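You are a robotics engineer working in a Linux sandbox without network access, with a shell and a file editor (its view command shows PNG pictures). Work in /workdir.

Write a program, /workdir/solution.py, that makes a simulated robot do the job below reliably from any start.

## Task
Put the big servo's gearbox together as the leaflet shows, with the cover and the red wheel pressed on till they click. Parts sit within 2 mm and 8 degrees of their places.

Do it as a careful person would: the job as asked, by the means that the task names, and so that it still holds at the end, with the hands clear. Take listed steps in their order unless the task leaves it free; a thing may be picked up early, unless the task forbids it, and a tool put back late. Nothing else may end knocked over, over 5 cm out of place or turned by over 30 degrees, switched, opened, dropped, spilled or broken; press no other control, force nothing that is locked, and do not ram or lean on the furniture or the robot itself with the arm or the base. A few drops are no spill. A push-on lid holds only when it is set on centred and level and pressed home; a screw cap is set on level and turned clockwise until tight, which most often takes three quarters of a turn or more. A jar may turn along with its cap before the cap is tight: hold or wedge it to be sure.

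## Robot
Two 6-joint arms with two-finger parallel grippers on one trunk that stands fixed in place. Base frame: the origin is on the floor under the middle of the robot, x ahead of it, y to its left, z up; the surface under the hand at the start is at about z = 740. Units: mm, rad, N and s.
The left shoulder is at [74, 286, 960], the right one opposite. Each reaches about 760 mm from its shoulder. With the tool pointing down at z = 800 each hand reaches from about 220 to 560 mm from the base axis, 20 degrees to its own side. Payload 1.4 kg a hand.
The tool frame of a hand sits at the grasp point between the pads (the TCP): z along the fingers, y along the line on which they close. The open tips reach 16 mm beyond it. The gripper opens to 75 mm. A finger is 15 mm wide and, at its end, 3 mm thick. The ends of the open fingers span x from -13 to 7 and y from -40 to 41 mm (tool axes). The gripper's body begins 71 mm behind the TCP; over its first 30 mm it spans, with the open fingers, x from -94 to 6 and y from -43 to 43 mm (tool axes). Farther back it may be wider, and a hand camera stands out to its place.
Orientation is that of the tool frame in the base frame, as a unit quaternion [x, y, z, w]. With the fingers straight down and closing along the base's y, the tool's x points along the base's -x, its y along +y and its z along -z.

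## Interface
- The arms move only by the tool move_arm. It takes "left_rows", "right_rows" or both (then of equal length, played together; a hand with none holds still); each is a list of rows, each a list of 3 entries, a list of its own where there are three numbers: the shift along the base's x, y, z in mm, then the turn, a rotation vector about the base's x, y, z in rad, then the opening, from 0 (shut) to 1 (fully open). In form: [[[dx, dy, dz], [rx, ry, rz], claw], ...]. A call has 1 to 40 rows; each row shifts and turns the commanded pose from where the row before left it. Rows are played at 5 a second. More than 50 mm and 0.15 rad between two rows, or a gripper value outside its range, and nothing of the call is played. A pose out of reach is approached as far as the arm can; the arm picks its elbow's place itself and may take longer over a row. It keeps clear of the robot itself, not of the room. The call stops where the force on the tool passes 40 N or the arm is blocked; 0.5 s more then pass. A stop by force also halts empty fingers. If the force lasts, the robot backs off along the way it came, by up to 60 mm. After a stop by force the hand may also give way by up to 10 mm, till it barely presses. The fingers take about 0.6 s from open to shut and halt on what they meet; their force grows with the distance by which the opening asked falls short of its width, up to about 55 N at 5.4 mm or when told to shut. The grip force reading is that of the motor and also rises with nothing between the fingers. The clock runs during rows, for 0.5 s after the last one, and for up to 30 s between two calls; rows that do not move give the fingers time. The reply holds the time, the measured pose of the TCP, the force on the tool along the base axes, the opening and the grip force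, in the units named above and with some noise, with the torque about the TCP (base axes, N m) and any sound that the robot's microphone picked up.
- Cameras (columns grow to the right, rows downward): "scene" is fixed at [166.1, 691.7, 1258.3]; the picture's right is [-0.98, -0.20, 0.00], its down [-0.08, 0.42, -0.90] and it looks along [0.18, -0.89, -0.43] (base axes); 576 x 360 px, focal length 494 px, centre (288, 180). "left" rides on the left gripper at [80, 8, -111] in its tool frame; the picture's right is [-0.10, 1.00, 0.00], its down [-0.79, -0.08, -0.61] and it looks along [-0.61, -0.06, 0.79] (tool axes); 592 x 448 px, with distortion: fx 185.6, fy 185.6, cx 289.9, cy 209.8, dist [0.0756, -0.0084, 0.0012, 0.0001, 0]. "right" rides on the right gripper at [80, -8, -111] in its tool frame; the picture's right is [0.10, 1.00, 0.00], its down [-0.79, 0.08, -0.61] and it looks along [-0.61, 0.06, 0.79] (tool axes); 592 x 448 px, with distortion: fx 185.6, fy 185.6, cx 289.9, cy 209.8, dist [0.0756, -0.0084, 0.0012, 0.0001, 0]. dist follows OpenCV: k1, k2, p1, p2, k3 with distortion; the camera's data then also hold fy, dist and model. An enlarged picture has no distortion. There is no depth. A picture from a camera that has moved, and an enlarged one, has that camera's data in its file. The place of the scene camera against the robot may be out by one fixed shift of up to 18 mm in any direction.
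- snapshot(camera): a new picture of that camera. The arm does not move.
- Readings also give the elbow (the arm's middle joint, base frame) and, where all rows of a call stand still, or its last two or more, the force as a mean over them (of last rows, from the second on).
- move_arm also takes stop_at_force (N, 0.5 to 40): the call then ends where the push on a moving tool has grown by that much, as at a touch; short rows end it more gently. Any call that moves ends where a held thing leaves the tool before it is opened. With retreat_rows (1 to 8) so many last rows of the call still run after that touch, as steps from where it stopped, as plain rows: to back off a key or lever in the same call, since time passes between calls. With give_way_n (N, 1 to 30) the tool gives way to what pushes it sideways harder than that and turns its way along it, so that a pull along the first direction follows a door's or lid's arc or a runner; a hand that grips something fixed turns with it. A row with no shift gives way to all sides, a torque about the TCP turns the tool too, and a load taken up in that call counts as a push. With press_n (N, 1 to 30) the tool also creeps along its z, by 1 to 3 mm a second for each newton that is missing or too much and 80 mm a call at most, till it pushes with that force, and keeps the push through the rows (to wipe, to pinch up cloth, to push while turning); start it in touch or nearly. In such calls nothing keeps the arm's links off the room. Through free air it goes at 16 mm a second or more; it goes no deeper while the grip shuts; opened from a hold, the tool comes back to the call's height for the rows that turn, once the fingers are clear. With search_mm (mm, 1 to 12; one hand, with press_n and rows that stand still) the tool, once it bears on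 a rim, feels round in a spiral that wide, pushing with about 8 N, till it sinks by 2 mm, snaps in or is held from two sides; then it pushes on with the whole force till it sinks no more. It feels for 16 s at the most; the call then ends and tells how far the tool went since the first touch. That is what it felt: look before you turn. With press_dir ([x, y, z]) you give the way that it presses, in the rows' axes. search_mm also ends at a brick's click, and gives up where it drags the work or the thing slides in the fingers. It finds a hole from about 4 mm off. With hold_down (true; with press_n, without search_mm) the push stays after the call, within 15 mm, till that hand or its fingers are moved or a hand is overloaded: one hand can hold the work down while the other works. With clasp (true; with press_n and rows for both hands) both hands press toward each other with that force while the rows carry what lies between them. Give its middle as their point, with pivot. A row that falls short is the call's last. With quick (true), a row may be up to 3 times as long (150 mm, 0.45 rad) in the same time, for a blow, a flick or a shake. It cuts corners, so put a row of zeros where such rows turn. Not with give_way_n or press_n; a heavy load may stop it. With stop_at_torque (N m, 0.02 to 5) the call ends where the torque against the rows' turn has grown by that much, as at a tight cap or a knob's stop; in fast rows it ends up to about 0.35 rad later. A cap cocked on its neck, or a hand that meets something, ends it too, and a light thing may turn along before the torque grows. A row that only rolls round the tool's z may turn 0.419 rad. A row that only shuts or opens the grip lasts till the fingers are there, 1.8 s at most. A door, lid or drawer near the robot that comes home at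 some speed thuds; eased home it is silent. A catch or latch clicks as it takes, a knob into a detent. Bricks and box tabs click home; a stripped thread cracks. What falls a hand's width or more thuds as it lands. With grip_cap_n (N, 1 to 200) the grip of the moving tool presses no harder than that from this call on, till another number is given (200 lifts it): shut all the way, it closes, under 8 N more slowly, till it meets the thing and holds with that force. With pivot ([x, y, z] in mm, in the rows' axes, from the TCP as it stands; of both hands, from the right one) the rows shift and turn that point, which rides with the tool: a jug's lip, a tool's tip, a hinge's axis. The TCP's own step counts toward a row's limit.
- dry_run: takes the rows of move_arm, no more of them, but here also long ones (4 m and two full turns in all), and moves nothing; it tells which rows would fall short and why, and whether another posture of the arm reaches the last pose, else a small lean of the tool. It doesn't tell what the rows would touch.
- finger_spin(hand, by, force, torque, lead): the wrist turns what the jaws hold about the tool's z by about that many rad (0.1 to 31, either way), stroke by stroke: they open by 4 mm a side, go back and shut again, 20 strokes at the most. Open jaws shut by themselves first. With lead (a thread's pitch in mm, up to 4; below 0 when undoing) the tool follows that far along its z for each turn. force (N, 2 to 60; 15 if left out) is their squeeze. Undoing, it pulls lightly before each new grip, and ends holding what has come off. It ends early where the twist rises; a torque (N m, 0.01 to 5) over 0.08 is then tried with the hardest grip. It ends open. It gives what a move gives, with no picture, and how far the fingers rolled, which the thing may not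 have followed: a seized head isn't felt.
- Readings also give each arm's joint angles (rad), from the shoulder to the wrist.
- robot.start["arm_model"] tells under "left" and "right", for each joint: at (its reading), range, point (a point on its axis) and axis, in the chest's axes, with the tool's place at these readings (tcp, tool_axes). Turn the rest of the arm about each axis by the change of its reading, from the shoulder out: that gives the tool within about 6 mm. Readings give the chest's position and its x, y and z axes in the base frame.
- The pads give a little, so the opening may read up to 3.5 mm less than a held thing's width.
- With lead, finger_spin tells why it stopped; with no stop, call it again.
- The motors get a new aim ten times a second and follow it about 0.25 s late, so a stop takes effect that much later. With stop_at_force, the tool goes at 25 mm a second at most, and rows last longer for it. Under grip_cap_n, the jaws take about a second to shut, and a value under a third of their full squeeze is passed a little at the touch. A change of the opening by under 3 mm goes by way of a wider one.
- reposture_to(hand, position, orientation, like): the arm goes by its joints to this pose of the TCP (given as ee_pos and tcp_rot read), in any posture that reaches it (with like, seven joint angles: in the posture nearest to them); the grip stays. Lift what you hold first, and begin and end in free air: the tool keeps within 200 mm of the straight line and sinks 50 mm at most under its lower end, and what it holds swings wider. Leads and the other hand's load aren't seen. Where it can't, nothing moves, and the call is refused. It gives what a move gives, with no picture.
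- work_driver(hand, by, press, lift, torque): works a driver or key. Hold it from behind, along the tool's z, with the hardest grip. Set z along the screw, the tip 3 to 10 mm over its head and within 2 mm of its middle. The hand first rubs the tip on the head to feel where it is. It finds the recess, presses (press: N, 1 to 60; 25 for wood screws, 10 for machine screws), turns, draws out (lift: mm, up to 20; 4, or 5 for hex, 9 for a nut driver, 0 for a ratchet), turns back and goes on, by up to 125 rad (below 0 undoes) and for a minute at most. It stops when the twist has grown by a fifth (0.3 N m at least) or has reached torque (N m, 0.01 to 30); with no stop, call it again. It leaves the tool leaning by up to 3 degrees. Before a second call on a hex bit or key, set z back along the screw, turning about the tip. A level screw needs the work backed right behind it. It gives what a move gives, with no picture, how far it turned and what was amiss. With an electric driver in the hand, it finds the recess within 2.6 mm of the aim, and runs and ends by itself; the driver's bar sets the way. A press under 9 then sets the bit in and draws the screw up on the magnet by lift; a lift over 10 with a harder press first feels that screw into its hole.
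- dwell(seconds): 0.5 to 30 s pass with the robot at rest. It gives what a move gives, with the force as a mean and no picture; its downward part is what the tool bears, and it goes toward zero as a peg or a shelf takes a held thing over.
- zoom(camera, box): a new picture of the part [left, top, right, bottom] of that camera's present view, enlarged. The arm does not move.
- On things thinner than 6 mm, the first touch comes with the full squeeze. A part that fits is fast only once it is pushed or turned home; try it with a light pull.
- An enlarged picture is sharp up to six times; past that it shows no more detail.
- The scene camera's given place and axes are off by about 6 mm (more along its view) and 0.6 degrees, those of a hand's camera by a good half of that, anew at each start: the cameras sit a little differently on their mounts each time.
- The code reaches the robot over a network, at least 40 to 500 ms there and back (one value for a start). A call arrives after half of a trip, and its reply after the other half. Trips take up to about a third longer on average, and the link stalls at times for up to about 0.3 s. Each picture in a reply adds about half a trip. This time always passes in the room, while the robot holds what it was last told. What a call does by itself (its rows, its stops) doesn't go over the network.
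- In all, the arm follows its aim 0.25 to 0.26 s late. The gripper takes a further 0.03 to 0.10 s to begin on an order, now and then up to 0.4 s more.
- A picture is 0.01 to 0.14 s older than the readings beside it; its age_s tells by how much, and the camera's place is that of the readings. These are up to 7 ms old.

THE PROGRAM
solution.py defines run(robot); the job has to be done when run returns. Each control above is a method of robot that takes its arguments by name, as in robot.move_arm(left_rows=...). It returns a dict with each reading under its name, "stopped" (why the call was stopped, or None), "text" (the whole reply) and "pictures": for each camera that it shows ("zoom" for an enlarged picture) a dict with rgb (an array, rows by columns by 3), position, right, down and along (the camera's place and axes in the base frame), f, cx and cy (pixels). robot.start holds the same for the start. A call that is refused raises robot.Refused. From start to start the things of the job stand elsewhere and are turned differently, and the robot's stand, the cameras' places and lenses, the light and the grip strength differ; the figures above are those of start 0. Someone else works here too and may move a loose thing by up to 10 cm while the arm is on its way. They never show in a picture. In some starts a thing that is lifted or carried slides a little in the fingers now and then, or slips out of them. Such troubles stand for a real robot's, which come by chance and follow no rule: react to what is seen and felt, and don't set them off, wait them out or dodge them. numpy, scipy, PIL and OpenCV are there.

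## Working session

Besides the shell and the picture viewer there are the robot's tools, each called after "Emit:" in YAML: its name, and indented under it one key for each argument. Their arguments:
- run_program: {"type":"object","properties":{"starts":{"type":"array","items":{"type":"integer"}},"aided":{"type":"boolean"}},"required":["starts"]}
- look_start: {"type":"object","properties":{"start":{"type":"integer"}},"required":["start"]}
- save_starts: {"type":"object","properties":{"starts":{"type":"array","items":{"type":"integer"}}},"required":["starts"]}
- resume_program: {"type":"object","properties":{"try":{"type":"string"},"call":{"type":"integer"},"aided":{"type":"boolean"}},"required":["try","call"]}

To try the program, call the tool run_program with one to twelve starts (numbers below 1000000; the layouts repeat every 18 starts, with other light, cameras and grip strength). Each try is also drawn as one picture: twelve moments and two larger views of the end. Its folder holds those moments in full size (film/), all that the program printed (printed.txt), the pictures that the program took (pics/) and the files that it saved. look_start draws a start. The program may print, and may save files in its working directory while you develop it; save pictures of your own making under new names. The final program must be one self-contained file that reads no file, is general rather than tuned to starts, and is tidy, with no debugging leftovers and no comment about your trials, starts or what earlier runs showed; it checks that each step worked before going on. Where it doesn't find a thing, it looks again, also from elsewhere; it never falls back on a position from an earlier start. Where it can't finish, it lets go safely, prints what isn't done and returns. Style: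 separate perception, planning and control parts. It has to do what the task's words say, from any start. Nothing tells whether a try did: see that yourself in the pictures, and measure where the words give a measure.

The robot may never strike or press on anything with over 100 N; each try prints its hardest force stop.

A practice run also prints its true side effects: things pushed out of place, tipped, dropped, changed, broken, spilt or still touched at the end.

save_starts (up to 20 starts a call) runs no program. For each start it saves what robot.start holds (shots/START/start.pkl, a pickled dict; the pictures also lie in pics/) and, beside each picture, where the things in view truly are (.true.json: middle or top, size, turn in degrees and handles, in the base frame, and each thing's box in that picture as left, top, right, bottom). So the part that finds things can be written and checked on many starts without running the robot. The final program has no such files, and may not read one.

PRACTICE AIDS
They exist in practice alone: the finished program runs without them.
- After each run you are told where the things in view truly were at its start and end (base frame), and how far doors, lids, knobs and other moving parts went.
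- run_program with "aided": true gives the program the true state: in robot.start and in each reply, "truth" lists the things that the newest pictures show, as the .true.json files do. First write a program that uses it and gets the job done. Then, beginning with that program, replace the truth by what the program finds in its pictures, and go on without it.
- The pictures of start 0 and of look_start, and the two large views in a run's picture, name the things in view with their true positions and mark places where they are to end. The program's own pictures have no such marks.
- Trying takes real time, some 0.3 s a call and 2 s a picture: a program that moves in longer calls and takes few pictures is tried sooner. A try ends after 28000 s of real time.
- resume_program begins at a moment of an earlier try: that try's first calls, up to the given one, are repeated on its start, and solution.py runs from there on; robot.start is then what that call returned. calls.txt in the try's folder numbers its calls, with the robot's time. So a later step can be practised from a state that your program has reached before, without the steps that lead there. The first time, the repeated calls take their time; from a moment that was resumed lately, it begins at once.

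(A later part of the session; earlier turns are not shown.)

View /workdir/view/a.png

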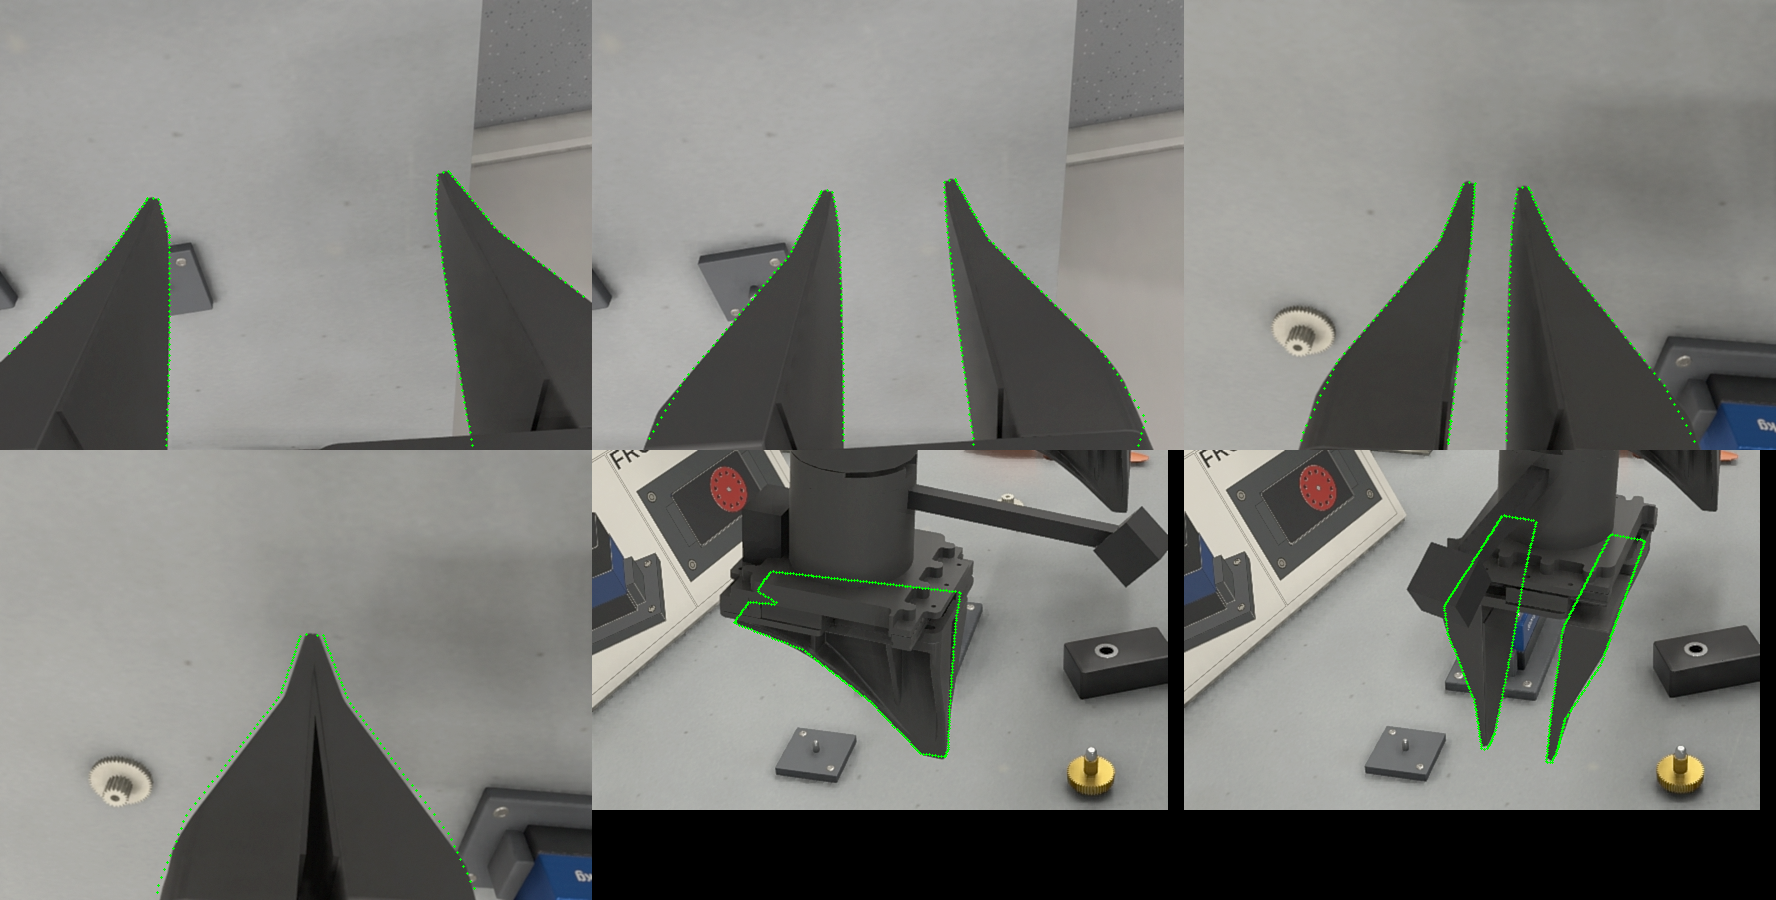

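```bash
cd /workdir && ls -la . src tools runs view && cat src/a_geometry.py
```

```text
.:
total 44
drwxr-xr-x  9 agent agent 4096 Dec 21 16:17 .
drwxr-xr-x 22 root  root  4096 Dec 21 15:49 ..
drwxr-xr-x  2 agent agent 4096 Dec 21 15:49 pics
drwxr-xr-x 12 agent agent 4096 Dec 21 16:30 runs
drwxr-xr-x 20 agent agent 4096 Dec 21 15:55 shots
-rw-r--r--  1 agent agent 6762 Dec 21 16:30 solution.py
drwxr-xr-x  2 agent agent 4096 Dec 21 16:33 src
drwxr-xr-x  3 agent agent 4096 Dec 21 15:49 start0
drwxr-xr-x  2 agent agent 4096 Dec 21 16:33 tools
drwxr-xr-x  2 agent agent 4096 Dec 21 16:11 view

runs:
total 48
drwxr-xr-x 12 agent agent 4096 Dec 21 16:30 .
drwxr-xr-x  9 agent agent 4096 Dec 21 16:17 ..
drwxr-xr-x  4 agent agent 4096 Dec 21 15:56 002_start0
drwxr-xr-x  4 agent agent 4096 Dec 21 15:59 003_start0
drwxr-xr-x  4 agent agent 4096 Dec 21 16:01 004_start0
drwxr-xr-x  4 agent agent 4096 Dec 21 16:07 005_start0
drwxr-xr-x  4 agent agent 4096 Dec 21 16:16 006_start0
drwxr-xr-x  4 agent agent 4096 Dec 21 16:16 006_start1
drwxr-xr-x  4 agent agent 4096 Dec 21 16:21 007_start0
drwxr-xr-x  4 agent agent 4096 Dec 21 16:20 007_start1
drwxr-xr-x  4 agent agent 4096 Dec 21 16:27 008_start0
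drwxr-xr-x  4 agent agent 4096 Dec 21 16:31 009_start0

src:
total 28
drwxr-xr-x 2 agent agent 4096 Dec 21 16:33 .
drwxr-xr-x 9 agent agent 4096 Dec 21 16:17 ..
-rw-r--r-- 1 agent agent 5248 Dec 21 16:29 a_geometry.py
-rw-r--r-- 1 agent agent 9424 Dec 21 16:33 b_tracker.py

tools:
total 60
drwxr-xr-x 2 agent agent 4096 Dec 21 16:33 .
drwxr-xr-x 9 agent agent 4096 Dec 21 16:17 ..
-rw-r--r-- 1 agent agent  458 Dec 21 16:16 an1.py
-rw-r--r-- 1 agent agent 2100 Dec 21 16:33 ba_finger.py
-rw-r--r-- 1 agent agent 3820 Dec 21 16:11 ba_servo.py
-rw-r--r-- 1 agent agent 3417 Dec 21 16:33 dev.py
-rw-r--r-- 1 agent agent 2239 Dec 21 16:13 fitkin.py
-rw-r--r-- 1 agent agent  596 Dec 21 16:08 grid.py
-rw-r--r-- 1 agent agent 1404 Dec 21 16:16 jlib.py
-rw-r--r-- 1 agent agent 1368 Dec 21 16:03 kin.py
-rw-r--r-- 1 agent agent 3749 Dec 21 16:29 lab_parts.py
-rw-r--r-- 1 agent agent 3254 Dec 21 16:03 lib0.py
-rw-r--r-- 1 agent agent  748 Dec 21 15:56 mont.py
-rw-r--r-- 1 agent agent 3900 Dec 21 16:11 trk.py
-rw-r--r-- 1 agent agent  728 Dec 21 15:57 truths.py

view:
total 7192
drwxr-xr-x 2 agent agent    4096 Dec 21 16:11 .
drwxr-xr-x 9 agent agent    4096 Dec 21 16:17 ..
-rw-r--r-- 1 agent agent 1607113 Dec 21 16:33 a.png
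-rw-r--r-- 1 agent agent 3211997 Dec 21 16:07 b.png
-rw-r--r-- 1 agent agent    5002 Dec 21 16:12 ba.pkl
-rw-r--r-- 1 agent agent 2519945 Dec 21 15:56 c.png
import cv2
import numpy as np
from scipy.spatial import ConvexHull
from scipy.spatial.transform import Rotation


# ======================================================================================
# Geometry: poses are 4 x 4 matrices, lengths are mm, angles are rad
# ======================================================================================

def rot_matrix(vector):
    return cv2.Rodrigues(np.asarray(vector, float).reshape(3, 1))[0]


def rot_vector(matrix):
    return Rotation.from_matrix(matrix).as_rotvec()


def pose(position=(0, 0, 0), rotation=None):
    result = np.eye(4)
    result[:3, 3] = position
    if rotation is not None:
        result[:3, :3] = rotation
    return result


def upright(position, yaw=0.0):
    return pose(position, rot_matrix([0, 0, yaw]))


def inverse(t):
    return pose(-t[:3, :3].T @ t[:3, 3], t[:3, :3].T)


def apply(t, points):
    return np.asarray(points, float) @ t[:3, :3].T + t[:3, 3]


def nudged(t, step):
    """The pose shifted by step[:3] and turned by step[3:], both in its own axes."""
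    return t @ pose(step[:3], rot_matrix(step[3:]))


def offset(a, b):
    """The step that nudges pose a into pose b."""
    d = inverse(a) @ b
    return np.r_[d[:3, 3], rot_vector(d[:3, :3])]


def yaw_of(t):
    return np.arctan2(t[1, 0], t[0, 0])


def tilt_of(t):
    return np.arccos(np.clip(t[2, 2], -1, 1))


def wrap(angle, period=2 * np.pi):
    return (angle + period / 2) % period - period / 2


def unit(v):
    return v / np.maximum(np.linalg.norm(v, axis=-1, keepdims=True), 1e-9)


class Solid:
    """A convex body of one material, with the planes and edges of its hull."""

    def __init__(self, material, points):
        self.material = material
        self.points = np.asarray(points, float)
        hull = ConvexHull(self.points)
        self.planes = np.unique(hull.equations.round(6), axis=0)
        ends, faces = [], []
        for i, (triangle, neighbours) in enumerate(zip(hull.simplices, hull.neighbors)):
            for k, j in enumerate(neighbours):
                if j > i and hull.equations[i, :3] @ hull.equations[j, :3] < 0.99999:
                    ends.append(np.delete(triangle, k))
                    faces.append(hull.equations[[i, j]])
        self.ends = np.array(ends)
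        self.faces = np.array(faces)

    def outline(self, eye, spacing):
        """Points on the silhouette seen from eye, and the outward direction at each."""
        facing = self.faces[:, :, :3] @ eye + self.faces[:, :, 3] > 0
        rim = facing[:, 0] != facing[:, 1]
        a, b = self.points[self.ends[rim, 0]], self.points[self.ends[rim, 1]]
        outward = unit(np.cross(b - a, a - eye))
        outward *= np.sign(np.sum(outward * self.faces[rim, :, :3].sum(1), 1))[:, None]
        length = np.linalg.norm(b - a, axis=1)
        end = np.cumsum(length)
        along = np.arange(spacing / 2, end[-1] if len(end) else 0, spacing)
        k = np.searchsorted(end, along)
        share = (end[k] - along) / length[k]
        return b[k] + (a[k] - b[k]) * share[:, None], outward[k]

    def hit(self, eye, rays):
        """How far along each ray from eye the body is entered (inf where it is missed)."""
        rate = rays @ self.planes[:, :3].T
        gap = self.planes[:, :3] @ eye + self.planes[:, 3]
        reach = -gap / np.where(np.abs(rate) < 1e-12, 1e-12, rate)
        enter = np.where(rate < 0, reach, 0).max(1)
        leave = np.where(rate >= 0, reach, np.inf).min(1)
        return np.where(enter < leave, enter, np.inf)


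class Cog(Solid):
    """A toothed disc. Its outline is the edge of its top face, tooth by tooth."""

    def __init__(self, material, teeth, root, tip, bottom, top, foot=0.66, crown=0.30):
        super().__init__(material, ring([(tip - 0.2, bottom), (tip - 0.2, top)], 24))
        self.teeth = teeth
        angle = (np.arange(teeth)[:, None] + np.array([-foot, -crown, crown, foot]) / 2).ravel() * 2 * np.pi / teeth
        radius = np.tile([root, tip, tip, root], teeth)
        self.rim = np.c_[radius * np.cos(angle), radius * np.sin(angle), np.full(len(angle), top)]

    def outline(self, eye, spacing):
        following = np.roll(self.rim, -1, 0)
        return (self.rim + following) / 2, unit(np.cross(following - self.rim, [0, 0, 1]))


def ring(profile, sides, x=0.0, y=0.0):
    angle = np.arange(sides) * 2 * np.pi / sides
    grow = 2 / (1 + np.cos(np.pi / sides))
    return [(x + grow * r * np.cos(a), y + grow * r * np.sin(a), z) for r, z in profile for a in angle]


def block(material, half_x, half_y, bottom, top, chamfer=0.0, x=0.0, foot_chamfer=0.0):
    """An upright box with chamfered top and side edges."""
    c, f = chamfer, foot_chamfer
    corner = [(half_x - c, half_y - c, top), (half_x, half_y - c, top - c), (half_x - c, half_y, top - c),
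              (half_x, half_y - c, bottom + f), (half_x - c, half_y, bottom + f)]
    if f:
        corner.append((half_x - c, half_y - c, bottom))
    return Solid(material, [(x + sx * a, sy * b, z) for a, b, z in corner for sx in (1, -1) for sy in (1, -1)])


def lathe(material, profile, x=0.0, y=0.0, sides=20):
    """An upright round body from (radius, height) pairs."""
    return Solid(material, ring(profile, sides, x, y))
```

```bash
cd /workdir && cat src/b_tracker.py && cat tools/dev.py
```

```text
# ======================================================================================
# Perception: fitting the outline of a model to an enlarged picture
# ======================================================================================

CHANNELS = {"light": (1 / 3, 1 / 3, 1 / 3), "blue": (-1, 0, 1), "brass": (0.6, 0.4, -1), "red": (1, -0.5, -0.5)}
LIGHTER = {("screw", "plate"), ("ring", "cover"), ("nylon", "bench"), ("nylon", "plate"), ("nylon", "case")}
DARKER = {("plate", "bench"), ("cover", "bench"), ("cover", "deck"), ("cover", "nylon"), ("finger", "bench"),
          ("pin", "deck"), ("hole", "ring"), ("bore", "nylon")}
CHANNEL_NAMES = list(CHANNELS)


def contrast(inside, outside):
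    """The channel and the sign of the step between two materials, or None if it is unreliable."""
    if outside == "finger":
        return None
    if (inside, outside) == ("hole", "red"):
        return CHANNEL_NAMES.index("red"), -1
    for colour in ("blue", "red", "brass"):
        if (inside == colour) != (outside == colour):
            return CHANNEL_NAMES.index(colour), 1 if inside == colour else -1
    if (inside, outside) in LIGHTER:
        return 0, 1
    return (0, -1) if (inside, outside) in DARKER else None


class Picture:
    """A picture with its lens. camera is the pose that the robot reports for it."""

    def __init__(self, data):
        self.rgb = np.asarray(data["rgb"], np.float32)
        self.size = np.array(self.rgb.shape[1::-1])
        self.focal = float(data["f"])
        self.centre = np.array([data["cx"], data["cy"]]) - 0.5
        self.distortion = np.array(data.get("dist", np.zeros(5)), float)
        axes = np.array([data["right"], data["down"], data["along"]]).T
        self.camera = pose(data["position"], Rotation.from_matrix(axes).as_matrix())
        self._planes = {}

    def project(self, points):
        """The pixels of points that are given in the camera's axes."""
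        flat = points[..., :2] / np.maximum(points[..., 2:], 1e-3)
        if self.distortion.any():
            r2 = np.minimum(np.sum(flat ** 2, -1, keepdims=True), 5.0)
            flat = flat * (1 + self.distortion[0] * r2 + self.distortion[1] * r2 ** 2)
        return flat * self.focal + self.centre

    def plane(self, channel, blur=0.8):
        if (channel, blur) not in self._planes:
            mixed = self.rgb @ np.array(CHANNELS[CHANNEL_NAMES[channel]], np.float32)
            self._planes[channel, blur] = cv2.GaussianBlur(mixed, (0, 0), blur)
        return self._planes[channel, blur]

    def sample(self, channel, pixels, blur=0.8):
        pixels = np.asarray(pixels, np.float32)
        return cv2.remap(self.plane(channel, blur), pixels[..., 0], pixels[..., 1], cv2.INTER_CUBIC,
                         borderMode=cv2.BORDER_REPLICATE)


class Edges:
    """The outline points of a model that a picture should show, with the contrast due at each."""

    def __init__(self, picture, solids, place, others=(), spacing=1.5):
        self.picture = picture
        eye = inverse(place)[:3, 3]
        outlines = [solid.outline(eye, spacing) for solid in solids]
        points, outward = (np.vstack(part) for part in zip(*outlines))
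        owner = np.repeat(np.arange(len(solids)), [len(p) for p, _ in outlines])
        bodies = [(solid, place) for solid in solids] + list(others)
        materials = [solid.material for solid, _ in bodies] + ["bench"]
        shifts = np.array([-0.1, -0.6, 0.1, 0.6, 1.6])
        rays = apply(place, (points + shifts[:, None, None] * outward).reshape(-1, 3))
        depth = [solid.hit(inverse(t)[:3, 3], rays @ t[:3, :3]) for solid, t in bodies]
        depth = np.array(depth + [np.full(len(rays), 1e6)]).reshape(len(materials), len(shifts), -1)
        toothed = np.array([isinstance(solid, Cog) for solid in solids])[owner]
        depth[owner[toothed], :, toothed] = np.array([0.999, 0.999, np.inf, np.inf, np.inf])
        first = depth.argmin(0)
        near_finger = (np.array(materials)[first] == "finger") & (np.array(materials)[owner] != "finger")
        rule = np.zeros((len(points), 2), int)
        for k in np.flatnonzero((first[0] == owner) & ~near_finger.any(0)):
            inside, deeper, outside, farther = (materials[i] for i in first[:4, k])
            if toothed[k]:
                rule[k] = (0, 1) if first[1, k] == owner[k] and inside == "nylon" else (0, 0)
                rule[k] = (CHANNEL_NAMES.index("brass"), 1) if first[1, k] == owner[k] and inside == "brass" else rule[k]
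            elif inside == deeper and contrast(inside, outside) == contrast(inside, farther):
                rule[k] = contrast(inside, outside) or (0, 0)
        pixels = picture.project(apply(place, points))
        keep = (rule[:, 1] != 0) & (pixels > 4).all(1) & (pixels < picture.size - 5).all(1)
        self.points, self.outward, self.owner, self.toothed = points[keep], outward[keep], owner[keep], toothed[keep]
        self.channel, self.sign = rule[keep].T

    def __len__(self):
        return len(self.points)

    def seen(self, place):
        """The pixels of the points and the outward normals there."""
        pixels = self.picture.project(apply(place, self.points))
        return pixels, unit(self.picture.project(apply(place, self.points + 0.01 * self.outward)) - pixels)

    def search(self, place, reach, blur=0.8):
        """The strongest fitting step across each point: its pixel, the normal and its strength."""
        pixels, normals = self.seen(place)
        steps = np.arange(-reach - 1, reach + 1.01, 0.5)
        line = pixels[:, None] + normals[:, None] * steps[:, None]
        profile = np.zeros(line.shape[:2], np.float32)
        for channel in np.unique(self.channel):
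            profile[self.channel == channel] = self.picture.sample(channel, line[self.channel == channel], blur)
        slope, steps = (profile[:, :-2] - profile[:, 2:]) * self.sign[:, None], steps[1:-1]
        row = np.arange(len(self))
        k = (slope * (1 - 0.4 * (steps / reach) ** 2))[:, 1:-1].argmax(1) + 1
        for _ in range(2):
            k = np.clip(k + (slope[row, k + 1] > slope[row, k]) - (slope[row, k - 1] > slope[row, k]), 1, len(steps) - 2)
        before, peak, after = slope[row, k - 1], slope[row, k], slope[row, k + 1]
        at = steps[k] + 0.5 * np.clip(0.5 * (before - after) / np.minimum(before - 2 * peak + after, -1e-6), -1, 1)
        return pixels + normals * at[:, None], normals, np.where((peak >= before) & (peak >= after), peak, 0)

    def jacobian(self, place, normals):
        """How far each point moves along its normal for a nudge of the model."""
        q = apply(place, self.points)
        pull = np.c_[normals, -np.sum(normals * q[:, :2], 1) / q[:, 2]] * self.picture.focal / q[:, 2:]
        pull = pull @ place[:3, :3]
        return np.c_[pull, np.cross(self.points, pull)]

    def best_shift(self, place, reach, blur):
        """The model moved across the view to where its outline fits best, and the score there."""
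        pixels, normals = self.seen(place)
        span = 2 * reach + 1
        score = np.zeros((span, span), np.float32)
        for channel in np.unique(self.channel):
            plane = self.picture.plane(channel, blur)
            slope = np.array([cv2.Sobel(plane, -1, 1, 0), cv2.Sobel(plane, -1, 0, 1)]) / 8
            slope = np.pad(slope / np.sqrt(np.sum(slope ** 2, 0) + (7 / blur) ** 2), ((0, 0), (reach, reach), (reach, reach)))
            mine = self.channel == channel
            for (u, v), (a, b) in zip(pixels[mine].round().astype(int), normals[mine] * self.sign[mine, None]):
                score -= a * slope[0, v:v + span, u:u + span] + b * slope[1, v:v + span, u:u + span]
        v, u = np.unravel_index(score.argmax(), score.shape)
        scale = apply(place, self.points)[:, 2].mean() / self.picture.focal
        return pose([(u - reach) * scale, (v - reach) * scale, 0]) @ place, score.max() / len(self)


class Fit:
    """A model's pose in the camera's axes, the share of its outline found there and its weight matrix."""

    def __init__(self, place, share=0.0, weight=None, count=0):
        self.place, self.share, self.count = place, share, count
        self.weight = np.zeros((6, 6)) if weight is None else weight


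def refine(picture, solids, place, others, spread, reaches, anchor=None, blur=0.8, spacing=1.5):
    """Moves a model onto the nearest edges, held to the anchor pose by the given standard deviations."""
    anchor = place if anchor is None else anchor
    prior = np.diag(1 / np.square(spread))
    fit = Fit(place)
    for reach in reaches:
        edges = Edges(picture, solids, place, others, spacing)
        if len(edges) < 12:
            return Fit(place)
        target, normals, strength = edges.search(place, reach, blur)
        found = strength > 1.6 / blur
        for round_ in range(4):
            miss = np.sum((target - picture.project(apply(place, edges.points))) * normals, 1)
            jacobian = edges.jacobian(place, normals)
            scale = max(reach / (2 + 1.5 * round_), 0.6)
            weighted = jacobian.T * found / (1 + (miss / scale) ** 2) ** 2 / (2 * scale) ** 2
            step = np.linalg.solve(weighted @ jacobian + prior, weighted @ miss + prior @ offset(place, anchor))
            place = nudged(place, step)
        fit = Fit(place, np.mean(found & (np.abs(miss) < 1.2)), weighted @ jacobian, len(edges))
    return fit
import glob,json,pickle,sys
for _f in sorted(glob.glob('/workdir/src/[a-y]_*.py')): exec(compile(open(_f).read(),_f,'exec'))
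np.set_printoptions(precision=2,suppress=True,linewidth=220)
def loadpic(f):
    d=json.load(open(f[:-4]+'.json')); d['rgb']=cv2.imread(f)[:,:,::-1]; return Picture(d)
def draw(pic,items,s=2,crop=None):
    im=cv2.resize((255*(pic.rgb/255)**0.8).astype(np.uint8)[:,:,::-1],None,fx=s,fy=s,interpolation=cv2.INTER_CUBIC); U=[]
    for k,(S,T,O) in enumerate(items):
        E=Edges(pic,S,T,O); uv=E.seen(T)[0]; U.append(uv)
        for u in uv: cv2.circle(im,tuple(((u+.5)*s-.5).round().astype(int)),1,[(0,255,0),(255,0,255),(0,255,255)][k%3],-1)
    if crop:
        c=(np.vstack(U).mean(0)*s).astype(int); im=np.pad(im,((crop,crop),(crop,crop),(0,0)))[c[1]:c[1]+2*crop,c[0]:c[0]+2*crop]
    return im
def tile(ims,cols,out='/workdir/view/a.png'):
    h=max(i.shape[0] for i in ims); w=max(i.shape[1] for i in ims)
    ims=[np.pad(i,((0,h-i.shape[0]),(0,w-i.shape[1]),(0,0))) for i in ims]; ims+=[ims[0]*0]*(-len(ims)%cols)
    cv2.imwrite(out,np.vstack([np.hstack(ims[i:i+cols]) for i in range(0,len(ims),cols)]))
def dpoints(E,S,S2,eye):
    dP=np.zeros((len(E),3))
    for o in np.unique(E.owner):
        m=E.owner==o; A,B=S[o],S2[o]
        if isinstance(A,Cog):
            a=A.outline(eye,1)[0]; b=B.outline(eye,1)[0]; k=np.linalg.norm(E.points[m][:,None]-a,axis=2).argmin(1); dP[m]=(b-a)[k]; continue
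        if np.allclose(A.points,B.points): continue
        a=A.points[A.ends[:,0]]; b=A.points[A.ends[:,1]]; P=E.points[m][:,None]
        t=np.clip(((P-a)*(b-a)).sum(2)/((b-a)**2).sum(1),0,1); e=np.linalg.norm(a+t[...,None]*(b-a)-P,axis=2).argmin(1); t=t[np.arange(len(e)),e][:,None]
        D=B.points-A.points; dP[m]=D[A.ends[e,0]]*(1-t)+D[A.ends[e,1]]*t
    return dP
def bundle(make,G,free,views,its=8,reach=lambda i:3,sg=1.0,spread=(30,30,30,.1,.1,.1)):
    """views: dicts with pic, T, group (shared pose), arg, others, anchor"""
    G0=dict(G); groups=sorted({v['group'] for v in views}); n=len(free)
    for it in range(its):
        H=np.zeros((n+6*len(groups),)*2); b=np.zeros(len(H)); H[:n,:n]=np.eye(n)/sg**2; b[:n]=np.array([G0[k]-G[k] for k in free])/sg**2*0.1; st=[]; cache={}
        for gi,g in enumerate(groups):
            v=[v for v in views if v['group']==g][0]; W=np.diag(1/np.square(v.get('spread',spread))); sl=slice(n+6*gi,n+6*gi+6); H[sl,sl]+=W; b[sl]+=W@offset(v['T'],v.setdefault('anchor',v['T']))
        for v in views:
            a=v.get('arg'); 
            if a not in cache: cache[a]=(make(G,a),[make({**G,k:G[k]+0.01},a) for k in free])
            S,Sd=cache[a]; T=v['T']; E=Edges(v['pic'],S,T,v.get('others',()),v.get('spacing',1.0)); L=reach(it); tg,nn,s=E.search(T,L)
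            r=((tg-E.seen(T)[0])*nn).sum(1); Jp=E.jacobian(T,nn); J=np.zeros((len(E),len(H))); gi=groups.index(v['group']); J[:,n+6*gi:n+6*gi+6]=Jp
            for j in range(n): J[:,j]=(Jp[:,:3]*dpoints(E,S,Sd[j],inverse(T)[:3,3])).sum(1)/0.01
            sc=max(L/3,0.7); w=(s>2)/(1+(r/sc)**2)**2/sc**2*0.25; H+=J.T@(J*w[:,None]); b+=J.T@(w*r); st.append((np.median(np.abs(r[s>2])),np.mean((s>2)&(np.abs(r)<1.2))))
        d=np.linalg.solve(H,b)
        for k,x in zip(free,d): G[k]=float(G[k]+x)
        for v in views: gi=groups.index(v['group']); v['T']=nudged(v['T'],d[n+6*gi:n+6*gi+6])
    print({k:round(x,2) for k,x in G.items()}); print(np.array(st).T); return G
```

```bash
cd /workdir && cat tools/lib0.py tools/kin.py tools/jlib.py tools/fitkin.py tools/ba_finger.py; cat solution.py | tail -60
```

```text
import numpy as np, pickle, cv2, time
from scipy.spatial.transform import Rotation as Rot
np.set_printoptions(precision=2,suppress=True,linewidth=200)
DOWN=np.array([[-1.,0,0],[0,1,0],[0,0,-1]])
def Rz(a): return Rot.from_rotvec([0,0,a]).as_matrix()
LOG=[]
def log(tag,r):
    d={k:v for k,v in r.items() if k not in('pictures',)}
    d['pictures']={c:{k:v for k,v in p.items() if k!='rgb'} for c,p in r.get('pictures',{}).items()}
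    d['tag']=tag
    LOG.append(d); pickle.dump(LOG,open('log.pkl','wb'))
class Arm:
    def __init__(s,robot,side):
        s.robot=robot; s.side=side; s.r=robot.start
        s.cp=s.p.copy(); s.cR=s.R.copy(); s.claw=min(1,s.r[side+'_grip_width']/75)
    @property
    def p(s): return np.array(s.r[s.side+'_ee_pos'],float)
    @property
    def R(s): return Rot.from_quat(s.r[s.side+'_tcp_rot']).as_matrix()
    def rows(s,rows,tag='',**kw):
        s.r=s.robot.move_arm(**{s.side+'_rows':rows},**kw); log(tag,s.r)
        for d,w,c in rows:
            s.cp=s.cp+np.array(d); s.cR=Rot.from_rotvec(w).as_matrix()@s.cR; s.claw=c
        print(tag,'t',s.r['time'],'p',s.p,'err',s.p-s.cp,'rerr',np.degrees(Rot.from_matrix(s.R@s.cR.T).as_rotvec()),'F',s.r[s.side+'_wrist_force'],'w',s.r[s.side+'_grip_width'],s.r[s.side+'_grasp_force'],s.r['stopped'],list(s.r['pictures']))
        return s.r
    def go(s,p,R=None,claw=None,step=30,tag='go',hold=0,**kw):
        R=s.cR if R is None else R; claw=s.claw if claw is None else claw
        d=np.array(p,float)-s.cp; w=Rot.from_matrix(R@s.cR.T).as_rotvec()
        n=int(max(1,np.ceil(np.linalg.norm(d)/step),np.ceil(np.linalg.norm(w)/0.12)))
        return s.rows([[list(d/n),list(w/n),claw]]*n+[[[0,0,0],[0,0,0],claw]]*hold,tag,**kw)
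def proj(pic,P):
    R=np.array([pic['right'],pic['down'],pic['along']]); q=(np.atleast_2d(P)-pic['position'])@R.T
    x=q[:,:2]/q[:,2:]
    if 'dist' in pic:
        k1,k2,p1,p2,k3=pic['dist']; r2=(x**2).sum(1,keepdims=True)
        x=x*(1+k1*r2+k2*r2**2+k3*r2**3)+np.c_[2*p1*x[:,0]*x[:,1]+p2*(r2[:,0]+2*x[:,0]**2),p1*(r2[:,0]+2*x[:,1]**2)+2*p2*x[:,0]*x[:,1]]
    return x*pic['f']+[pic['cx'],pic['cy']]
def back(pic,uv,z):
    K=np.array([[pic['f'],0,pic['cx']],[0,pic['f'],pic['cy']],[0,0,1]])
    x=cv2.undistortPoints(np.array(uv,float).reshape(-1,1,2),K,np.array(pic.get('dist',[0,0,0,0,0]),float)).reshape(-1,2)
    d=np.c_[x,np.ones(len(x))]@np.array([pic['right'],pic['down'],pic['along']])
    return pic['position']+d*((z-pic['position'][2])/d[:,2:])
CAM={'right':np.array([80,-8,-111.]),'left':np.array([80,8,-111.])}
def zoomat(robot,a,P,z,tag):
    sg=1 if a.side=='right' else -1
    pic=dict(robot.start['pictures'][a.side]); 
    R0=Rot.from_quat(robot.start[a.side+'_tcp_rot']).as_matrix(); p0=np.array(robot.start[a.side+'_ee_pos'])
    D=a.R@R0.T
    pic['position']=a.p+D@(pic['position']-p0)
    for k in('right','down','along'): pic[k]=D@pic[k]
    u,v=proj(pic,P)[0]
    w,h=592/z,448/z
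    u=np.clip(u,w/2,592-w/2); v=np.clip(v,h/2,448-h/2)
    r=robot.zoom(camera=a.side,box=[u-w/2,v-h/2,u+w/2,v+h/2]); r['side']=a.side; log(tag,r)
    return r
def ori(yaw,pitch=0,roll=0):
    return Rz(np.radians(yaw))@Rot.from_rotvec([0,np.radians(pitch),0]).as_matrix()@Rot.from_rotvec([np.radians(roll),0,0]).as_matrix()@DOWN
import numpy as np
from scipy.spatial.transform import Rotation as Rot
JI=[0,1,3,4,5,6]
def rotm(w): return Rot.from_rotvec(w).as_matrix()
def rotv(R): return Rot.from_matrix(R).as_rotvec()
class Kin:
    def __init__(s,start,side):
        m=start['arm_model'][side]; C=np.array(start['chest axes'],float).T; c=np.array(start['chest position'],float)
        s.at=np.array(m['at'])[JI]; s.range=np.array(m['range'])[JI]
        s.pt=np.array(m['point'])[JI]@C.T+c; ax=np.array(m['axis'])[JI]@C.T; s.ax=ax/np.linalg.norm(ax,axis=1)[:,None]
        s.p0=C@np.array(m['tcp'])+c; s.R0=Rot.from_matrix(C@np.array(m['tool_axes']).T).as_matrix()
    def fk(s,q,jac=False):
        R=np.eye(3); t=np.zeros(3); A=[];P=[]
        for j in range(6):
            A.append(R@s.ax[j]); P.append(R@s.pt[j]+t)
            Rj=rotm(s.ax[j]*(q[j]-s.at[j])); t=t+R@(s.pt[j]-Rj@s.pt[j]); R=R@Rj
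        p=R@s.p0+t; Rt=R@s.R0
        if not jac: return p,Rt
        A=np.array(A);P=np.array(P)
        return p,Rt,np.vstack([np.cross(A,p-P).T,A.T]),A,P
    def ik(s,p,R,q):
        q=np.array(q,float)
        for i in range(40):
            pp,RR,J,_,_=s.fk(q,True); e=np.r_[p-pp,rotv(R@RR.T)*200]; J=J.copy(); J[3:]*=200
            dq=np.linalg.solve(J.T@J+1e-1*np.eye(6),J.T@e); m=np.abs(dq).max()
            q+=dq*min(1,0.3/max(m,1e-9))
            if m<1e-7: break
        return q
class JArm:
    def __init__(s,robot,side):
        s.robot=robot; s.side=side; s.K=Kin(robot.start,side); s.r=robot.start; s.qc=s.K.at.copy(); s.claw=1.0
    def read(s):
        r=s.r; p=np.array(r[s.side+'_ee_pos']); R=Rot.from_quat(r[s.side+'_tcp_rot']).as_matrix(); q0=np.array(r[s.side+'_joint angles'])[JI]
        pp,RR,J,_,_=s.K.fk(q0,True); w=np.r_[[1/0.1]*3,[1/0.0008]*3]; A=np.vstack([J*w[:,None],np.eye(6)/0.001]); b=np.r_[np.r_[p-pp,rotv(R@RR.T)]*w,np.zeros(6)]
        return q0+np.linalg.lstsq(A,b,rcond=None)[0]
    def play(s,qs,tag='',claws=None,**kw):
        rows=[]; p,R=s.K.fk(s.qc)
        for i,q in enumerate(qs):
            p2,R2=s.K.fk(q); rows.append([(p2-p).tolist(),rotv(R2@R.T).tolist(),s.claw if claws is None else claws[i]]); p,R=p2,R2
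        s.r=s.robot.move_arm(**{s.side+'_rows':rows},**kw); s.qc=np.array(qs[-1]); s.claw=rows[-1][2]; s.q=s.read()
        s.r['qc']=s.qc; s.r['q']=s.q; s.r['side']=s.side; log(tag,s.r); return s.r
    def go(s,p,R,tag='go',hold=0,step=30,**kw):
        p0,R0=s.K.fk(s.qc); w=rotv(R@R0.T); n=int(max(1,np.ceil(np.linalg.norm(p-p0)/step),np.ceil(np.linalg.norm(w)/0.12))); q=s.qc; qs=[]
        for i in range(1,n+1):
            q=s.K.ik(p0+(np.array(p)-p0)*i/n,rotm(w*i/n)@R0,q); qs.append(q)
        assert (np.array(qs)>s.K.range[:,0]).all() and (np.array(qs)<s.K.range[:,1]).all(),qs
        return s.play(qs+[q]*hold,tag,**kw)
import sys,pickle; sys.path.insert(0,'tools')
from trk import *; from kin import *
from scipy.optimize import least_squares
np.set_printoptions(precision=2,suppress=True,linewidth=200)
f,Ts,G=pickle.load(open('view/ba.pkl','rb'))
st=pickle.load(open('shots/0/start.pkl','rb')); K={s:Kin(st,s) for s in('left','right')}
L=pickle.load(open('runs/005_start0/log.pkl','rb')); LG=[{**a,**d} for a,d in zip(L,L[1:]) if d['tag']=='servo' and 'side' in d]
D=[]
for d,T in zip(LG,Ts):
    s=d['side']; p=d['pictures']['zoom']; cam=pose(p['position'],Rotation.from_matrix(np.array([p['right'],p['down'],p['along']]).T).as_matrix())
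    tool=pose(d[s+'_ee_pos'],Rotation.from_quat(d[s+'_tcp_rot']).as_matrix()); D.append([s,cam,tool,np.array(d[s+'_joint angles'])[JI],T])
M={}
for s in K:
    X=[inverse(d[2])@d[1] for d in D if d[0]==s]; o=np.array([offset(X[0],x) for x in X]); p=st['pictures'][s]; M[s]=inverse(pose(K[s].p0,K[s].R0))@pose(p['position'],Rotation.from_matrix(np.array([p['right'],p['down'],p['along']]).T).as_matrix()); print(s,M[s][:3].round(4).tolist(),o.std(0))
for d in D:
    t=d[1]@inverse(M[d[0]]); q=K[d[0]].ik(t[:3,3],t[:3,:3],d[3]); print((q-d[3])*1000,q); d[3]=q
def grav(s,q):
    p,R,J,A,P=K[s].fk(q,True); c=p-R[:,2]*110-R[:,0]*40
    ms=[(1.2,(P[1]+P[2])/2,1),(1.0,(P[2]+P[3])/2,2),(0.4,P[4],3),(0.4,P[5],4),(0.8,c,5)]
    return np.array([sum(m*9.81e-3*np.cross(x-P[j],[0,0,-1])@A[j] for m,x,k in ms if k>=j) for j in range(6)])
def res(x,flex):
    out=[]; S=upright([x[0],x[1],740+x[3]],x[2])
    for s,cam,tool,q,T in D:
        k=4+(12 if s=='left' else 0); p,R=K[s].fk(q+x[k:k+6]+flex*x[28:34]*grav(s,q)); C=pose(p,R)@nudged(M[s],x[k+6:k+12])
        o=offset(S@pose([0,0,50]),C@T@pose([0,0,50])); out.append(o*[1,1,1,200,200,200])
    pr=np.r_[x[3]/3,x[4:10]/.05,x[10:13]/3,x[13:16]/.006,x[16:22]/.05,x[22:25]/3,x[25:28]/.006,x[28:]/.02]*0.5
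    return np.r_[np.ravel(out),pr]
for flex in(0,1):
    r=least_squares(res,np.r_[380,-20,1.58,np.zeros(31)],args=(flex,),loss='soft_l1'); x=r.x
    print('servo',x[:4]); print('R',x[4:10]*1000,x[10:13],x[13:16]*1000); print('L',x[16:22]*1000,x[22:25],x[25:28]*1000,'flex',x[28:]*1000)
    e=r.fun[:126].reshape(-1,6)*[1,1,1,.286,.286,.286]; print(e.std(0))
print(e)
exec(open('/workdir/tools/dev.py').read())
def nominal(side):
    s=1 if side=='left' else -1
    R=np.array([[-0.0975*s,0.9952,0],[-0.7872,-0.077*s,-0.6119],[-0.609,-0.0597*s,0.791]]).T
    return pose([80,8*s,-111],Rotation.from_matrix(R).as_matrix())
G=dict(f0=4.5,b0=-5,o0=2.2,i0=0, z1=-4,f1=6,b1=-19,o1=7,i1=0.8,p1=6, z2=-35,f2=6.5,b2=-45,o2=21,i2=2.5,p2=10, f3=6.5,b3=-90,o3=22,i3=4)
def make(g,w):
    sec=[(16,g['f0'],g['b0'],g['i0'],g['o0'],g['o0'],0),(g['z1'],g['f1'],g['b1'],g['i1'],g['o1'],g['p1'],0.5),(g['z2'],g['f2'],g['b2'],g['i2'],g['o2'],g['p2'],1.5),(-62,g['f3'],g['b3'],g['i3'],g['o3'],g['o3'],3)]
    out=[]
    for s in(1,-1):
        for A,B in zip(sec,sec[1:]):
            out.append(Solid('finger',[(x,s*(w/2+y),z) for z,f,b,i,o,p,ib in(A,B) for x,y in((f,i),(f,o),(b,p),(b,g['k']*ib))]))
    return out
G['k']=1.0
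f=sorted(glob.glob('runs/009_start0/pics/*zoom.png')); W=[75,49.9,30.1,10.9,0,74.8,49.9,30.3,11.2,0]; views=[]
for i in range(10):
    side='left' if i<5 else 'right'; views.append(dict(pic=loadpic(f[i]),T=inverse(nominal(side)),group=side,arg=W[i],spread=(2,2,2,.004,.004,.004)))
for side in('left','right'):
    v=[v for v in views if v['group']==side]; T,sc=Edges(v[2]['pic'],make(G,v[2]['arg']),v[2]['T']).best_shift(v[2]['T'],30,3)
    for x in v: x['anchor']=x['T']; x['T']=T
L=[d for d in pickle.load(open('runs/009_start0/log.pkl','rb'))]
for k,(i,w) in enumerate(zip([i for i,d in enumerate(L) if d['tag']=='sc'],(0.01,30))):
    d=L[i-1]; pic=loadpic(f[10+k]); T=inverse(pic.camera)@pose(d['left_ee_pos'],Rotation.from_quat(d['left_tcp_rot']).as_matrix())@pose(rotation=rot_matrix([0,0,0]))
    T,sc=Edges(pic,make(G,w),T).best_shift(T,60,3); views.append(dict(pic=pic,T=T,group='s%d'%k,arg=w,spread=(15,15,15,.06,.06,.06)))
G=bundle(make,G,[k for k in G if k not in('f3',)],views,its=24,reach=lambda i:[14,14,14,14,10,10,10,8,8,8,6,6,6,5,5][i] if i<15 else 3,sg=2)
for v in views[:10:5]: print(offset(v['anchor'],v['T'])*[1,1,1,1000,1000,1000])
tile([draw(views[i]['pic'],[(make(G,views[i]['arg']),views[i]['T'],())],1) for i in(0,2,8,9,10,11)],3)
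def rotm(w): return Rot.from_rotvec(w).as_matrix()
def rotv(R): return Rot.from_matrix(R).as_rotvec()
class Kin:
    def __init__(s,start,side):
        m=start['arm_model'][side]; C=np.array(start['chest axes'],float).T; c=np.array(start['chest position'],float)
        s.at=np.array(m['at'])[JI]; s.range=np.array(m['range'])[JI]
        s.pt=np.array(m['point'])[JI]@C.T+c; ax=np.array(m['axis'])[JI]@C.T; s.ax=ax/np.linalg.norm(ax,axis=1)[:,None]
        s.p0=C@np.array(m['tcp'])+c; s.R0=Rot.from_matrix(C@np.array(m['tool_axes']).T).as_matrix()
    def fk(s,q,jac=False):
        R=np.eye(3); t=np.zeros(3); A=[];P=[]
        for j in range(6):
            A.append(R@s.ax[j]); P.append(R@s.pt[j]+t)
            Rj=rotm(s.ax[j]*(q[j]-s.at[j])); t=t+R@(s.pt[j]-Rj@s.pt[j]); R=R@Rj
        p=R@s.p0+t; Rt=R@s.R0
        if not jac: return p,Rt
        A=np.array(A);P=np.array(P)
        return p,Rt,np.vstack([np.cross(A,p-P).T,A.T]),A,P
    def ik(s,p,R,q):
        q=np.array(q,float)
        for i in range(40):
            pp,RR,J,_,_=s.fk(q,True); e=np.r_[p-pp,rotv(R@RR.T)*200]; J=J.copy(); J[3:]*=200
            dq=np.linalg.solve(J.T@J+1e-1*np.eye(6),J.T@e); m=np.abs(dq).max()
            q+=dq*min(1,0.3/max(m,1e-9))
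            if m<1e-7: break
        return q
class JArm:
    def __init__(s,robot,side):
        s.robot=robot; s.side=side; s.K=Kin(robot.start,side); s.r=robot.start; s.qc=s.K.at.copy(); s.claw=1.0
    def read(s):
        r=s.r; p=np.array(r[s.side+'_ee_pos']); R=Rot.from_quat(r[s.side+'_tcp_rot']).as_matrix(); q0=np.array(r[s.side+'_joint angles'])[JI]
        pp,RR,J,_,_=s.K.fk(q0,True); w=np.r_[[1/0.1]*3,[1/0.0008]*3]; A=np.vstack([J*w[:,None],np.eye(6)/0.001]); b=np.r_[np.r_[p-pp,rotv(R@RR.T)]*w,np.zeros(6)]
        return q0+np.linalg.lstsq(A,b,rcond=None)[0]
    def play(s,qs,tag='',claws=None,**kw):
        rows=[]; p,R=s.K.fk(s.qc)
        for i,q in enumerate(qs):
            p2,R2=s.K.fk(q); rows.append([(p2-p).tolist(),rotv(R2@R.T).tolist(),s.claw if claws is None else claws[i]]); p,R=p2,R2
        s.r=s.robot.move_arm(**{s.side+'_rows':rows},**kw); s.qc=np.array(qs[-1]); s.claw=rows[-1][2]; s.q=s.read()
        s.r['qc']=s.qc; s.r['q']=s.q; s.r['side']=s.side; log(tag,s.r); return s.r
    def go(s,p,R,tag='go',hold=0,step=30,**kw):
        p0,R0=s.K.fk(s.qc); w=rotv(R@R0.T); n=int(max(1,np.ceil(np.linalg.norm(p-p0)/step),np.ceil(np.linalg.norm(w)/0.12))); q=s.qc; qs=[]
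        for i in range(1,n+1):
            q=s.K.ik(p0+(np.array(p)-p0)*i/n,rotm(w*i/n)@R0,q); qs.append(q)
        assert (np.array(qs)>s.K.range[:,0]).all() and (np.array(qs)<s.K.range[:,1]).all(),qs
        return s.play(qs+[q]*hold,tag,**kw)
def run(robot):
    L=JArm(robot,'left'); A=JArm(robot,'right')
    A.go([300,-280,950],DOWN)
    L.go([330,170,820],ori(0))
    A.go([260,-170,800],ori(0))
    for a in(L,A):
      for c in (1,0.66,0.4,0.14,0):
        a.claw=c; a.play([a.qc]*6,'claw')
        print(a.side,c,a.r[a.side+'_grip_width'],a.r[a.side+'_grasp_force'])
        log('fz',robot.zoom(camera=a.side,box=[290-100,200-75,290+100,200+75]))
        if c in(1,0.14): log('fs',robot.snapshot(camera=a.side))
    sc=robot.start['pictures']['scene']
    for yaw in(0,-90):
        L.claw=0.0 if yaw==0 else 0.4; L.go([300,220,880],ori(yaw),hold=3)
        u,v=proj(sc,L.K.fk(L.q)[0]+[15,0,45])[0]
        log('sc',robot.zoom(camera='scene',box=[u-112,v-70,u+112,v+70]))
```

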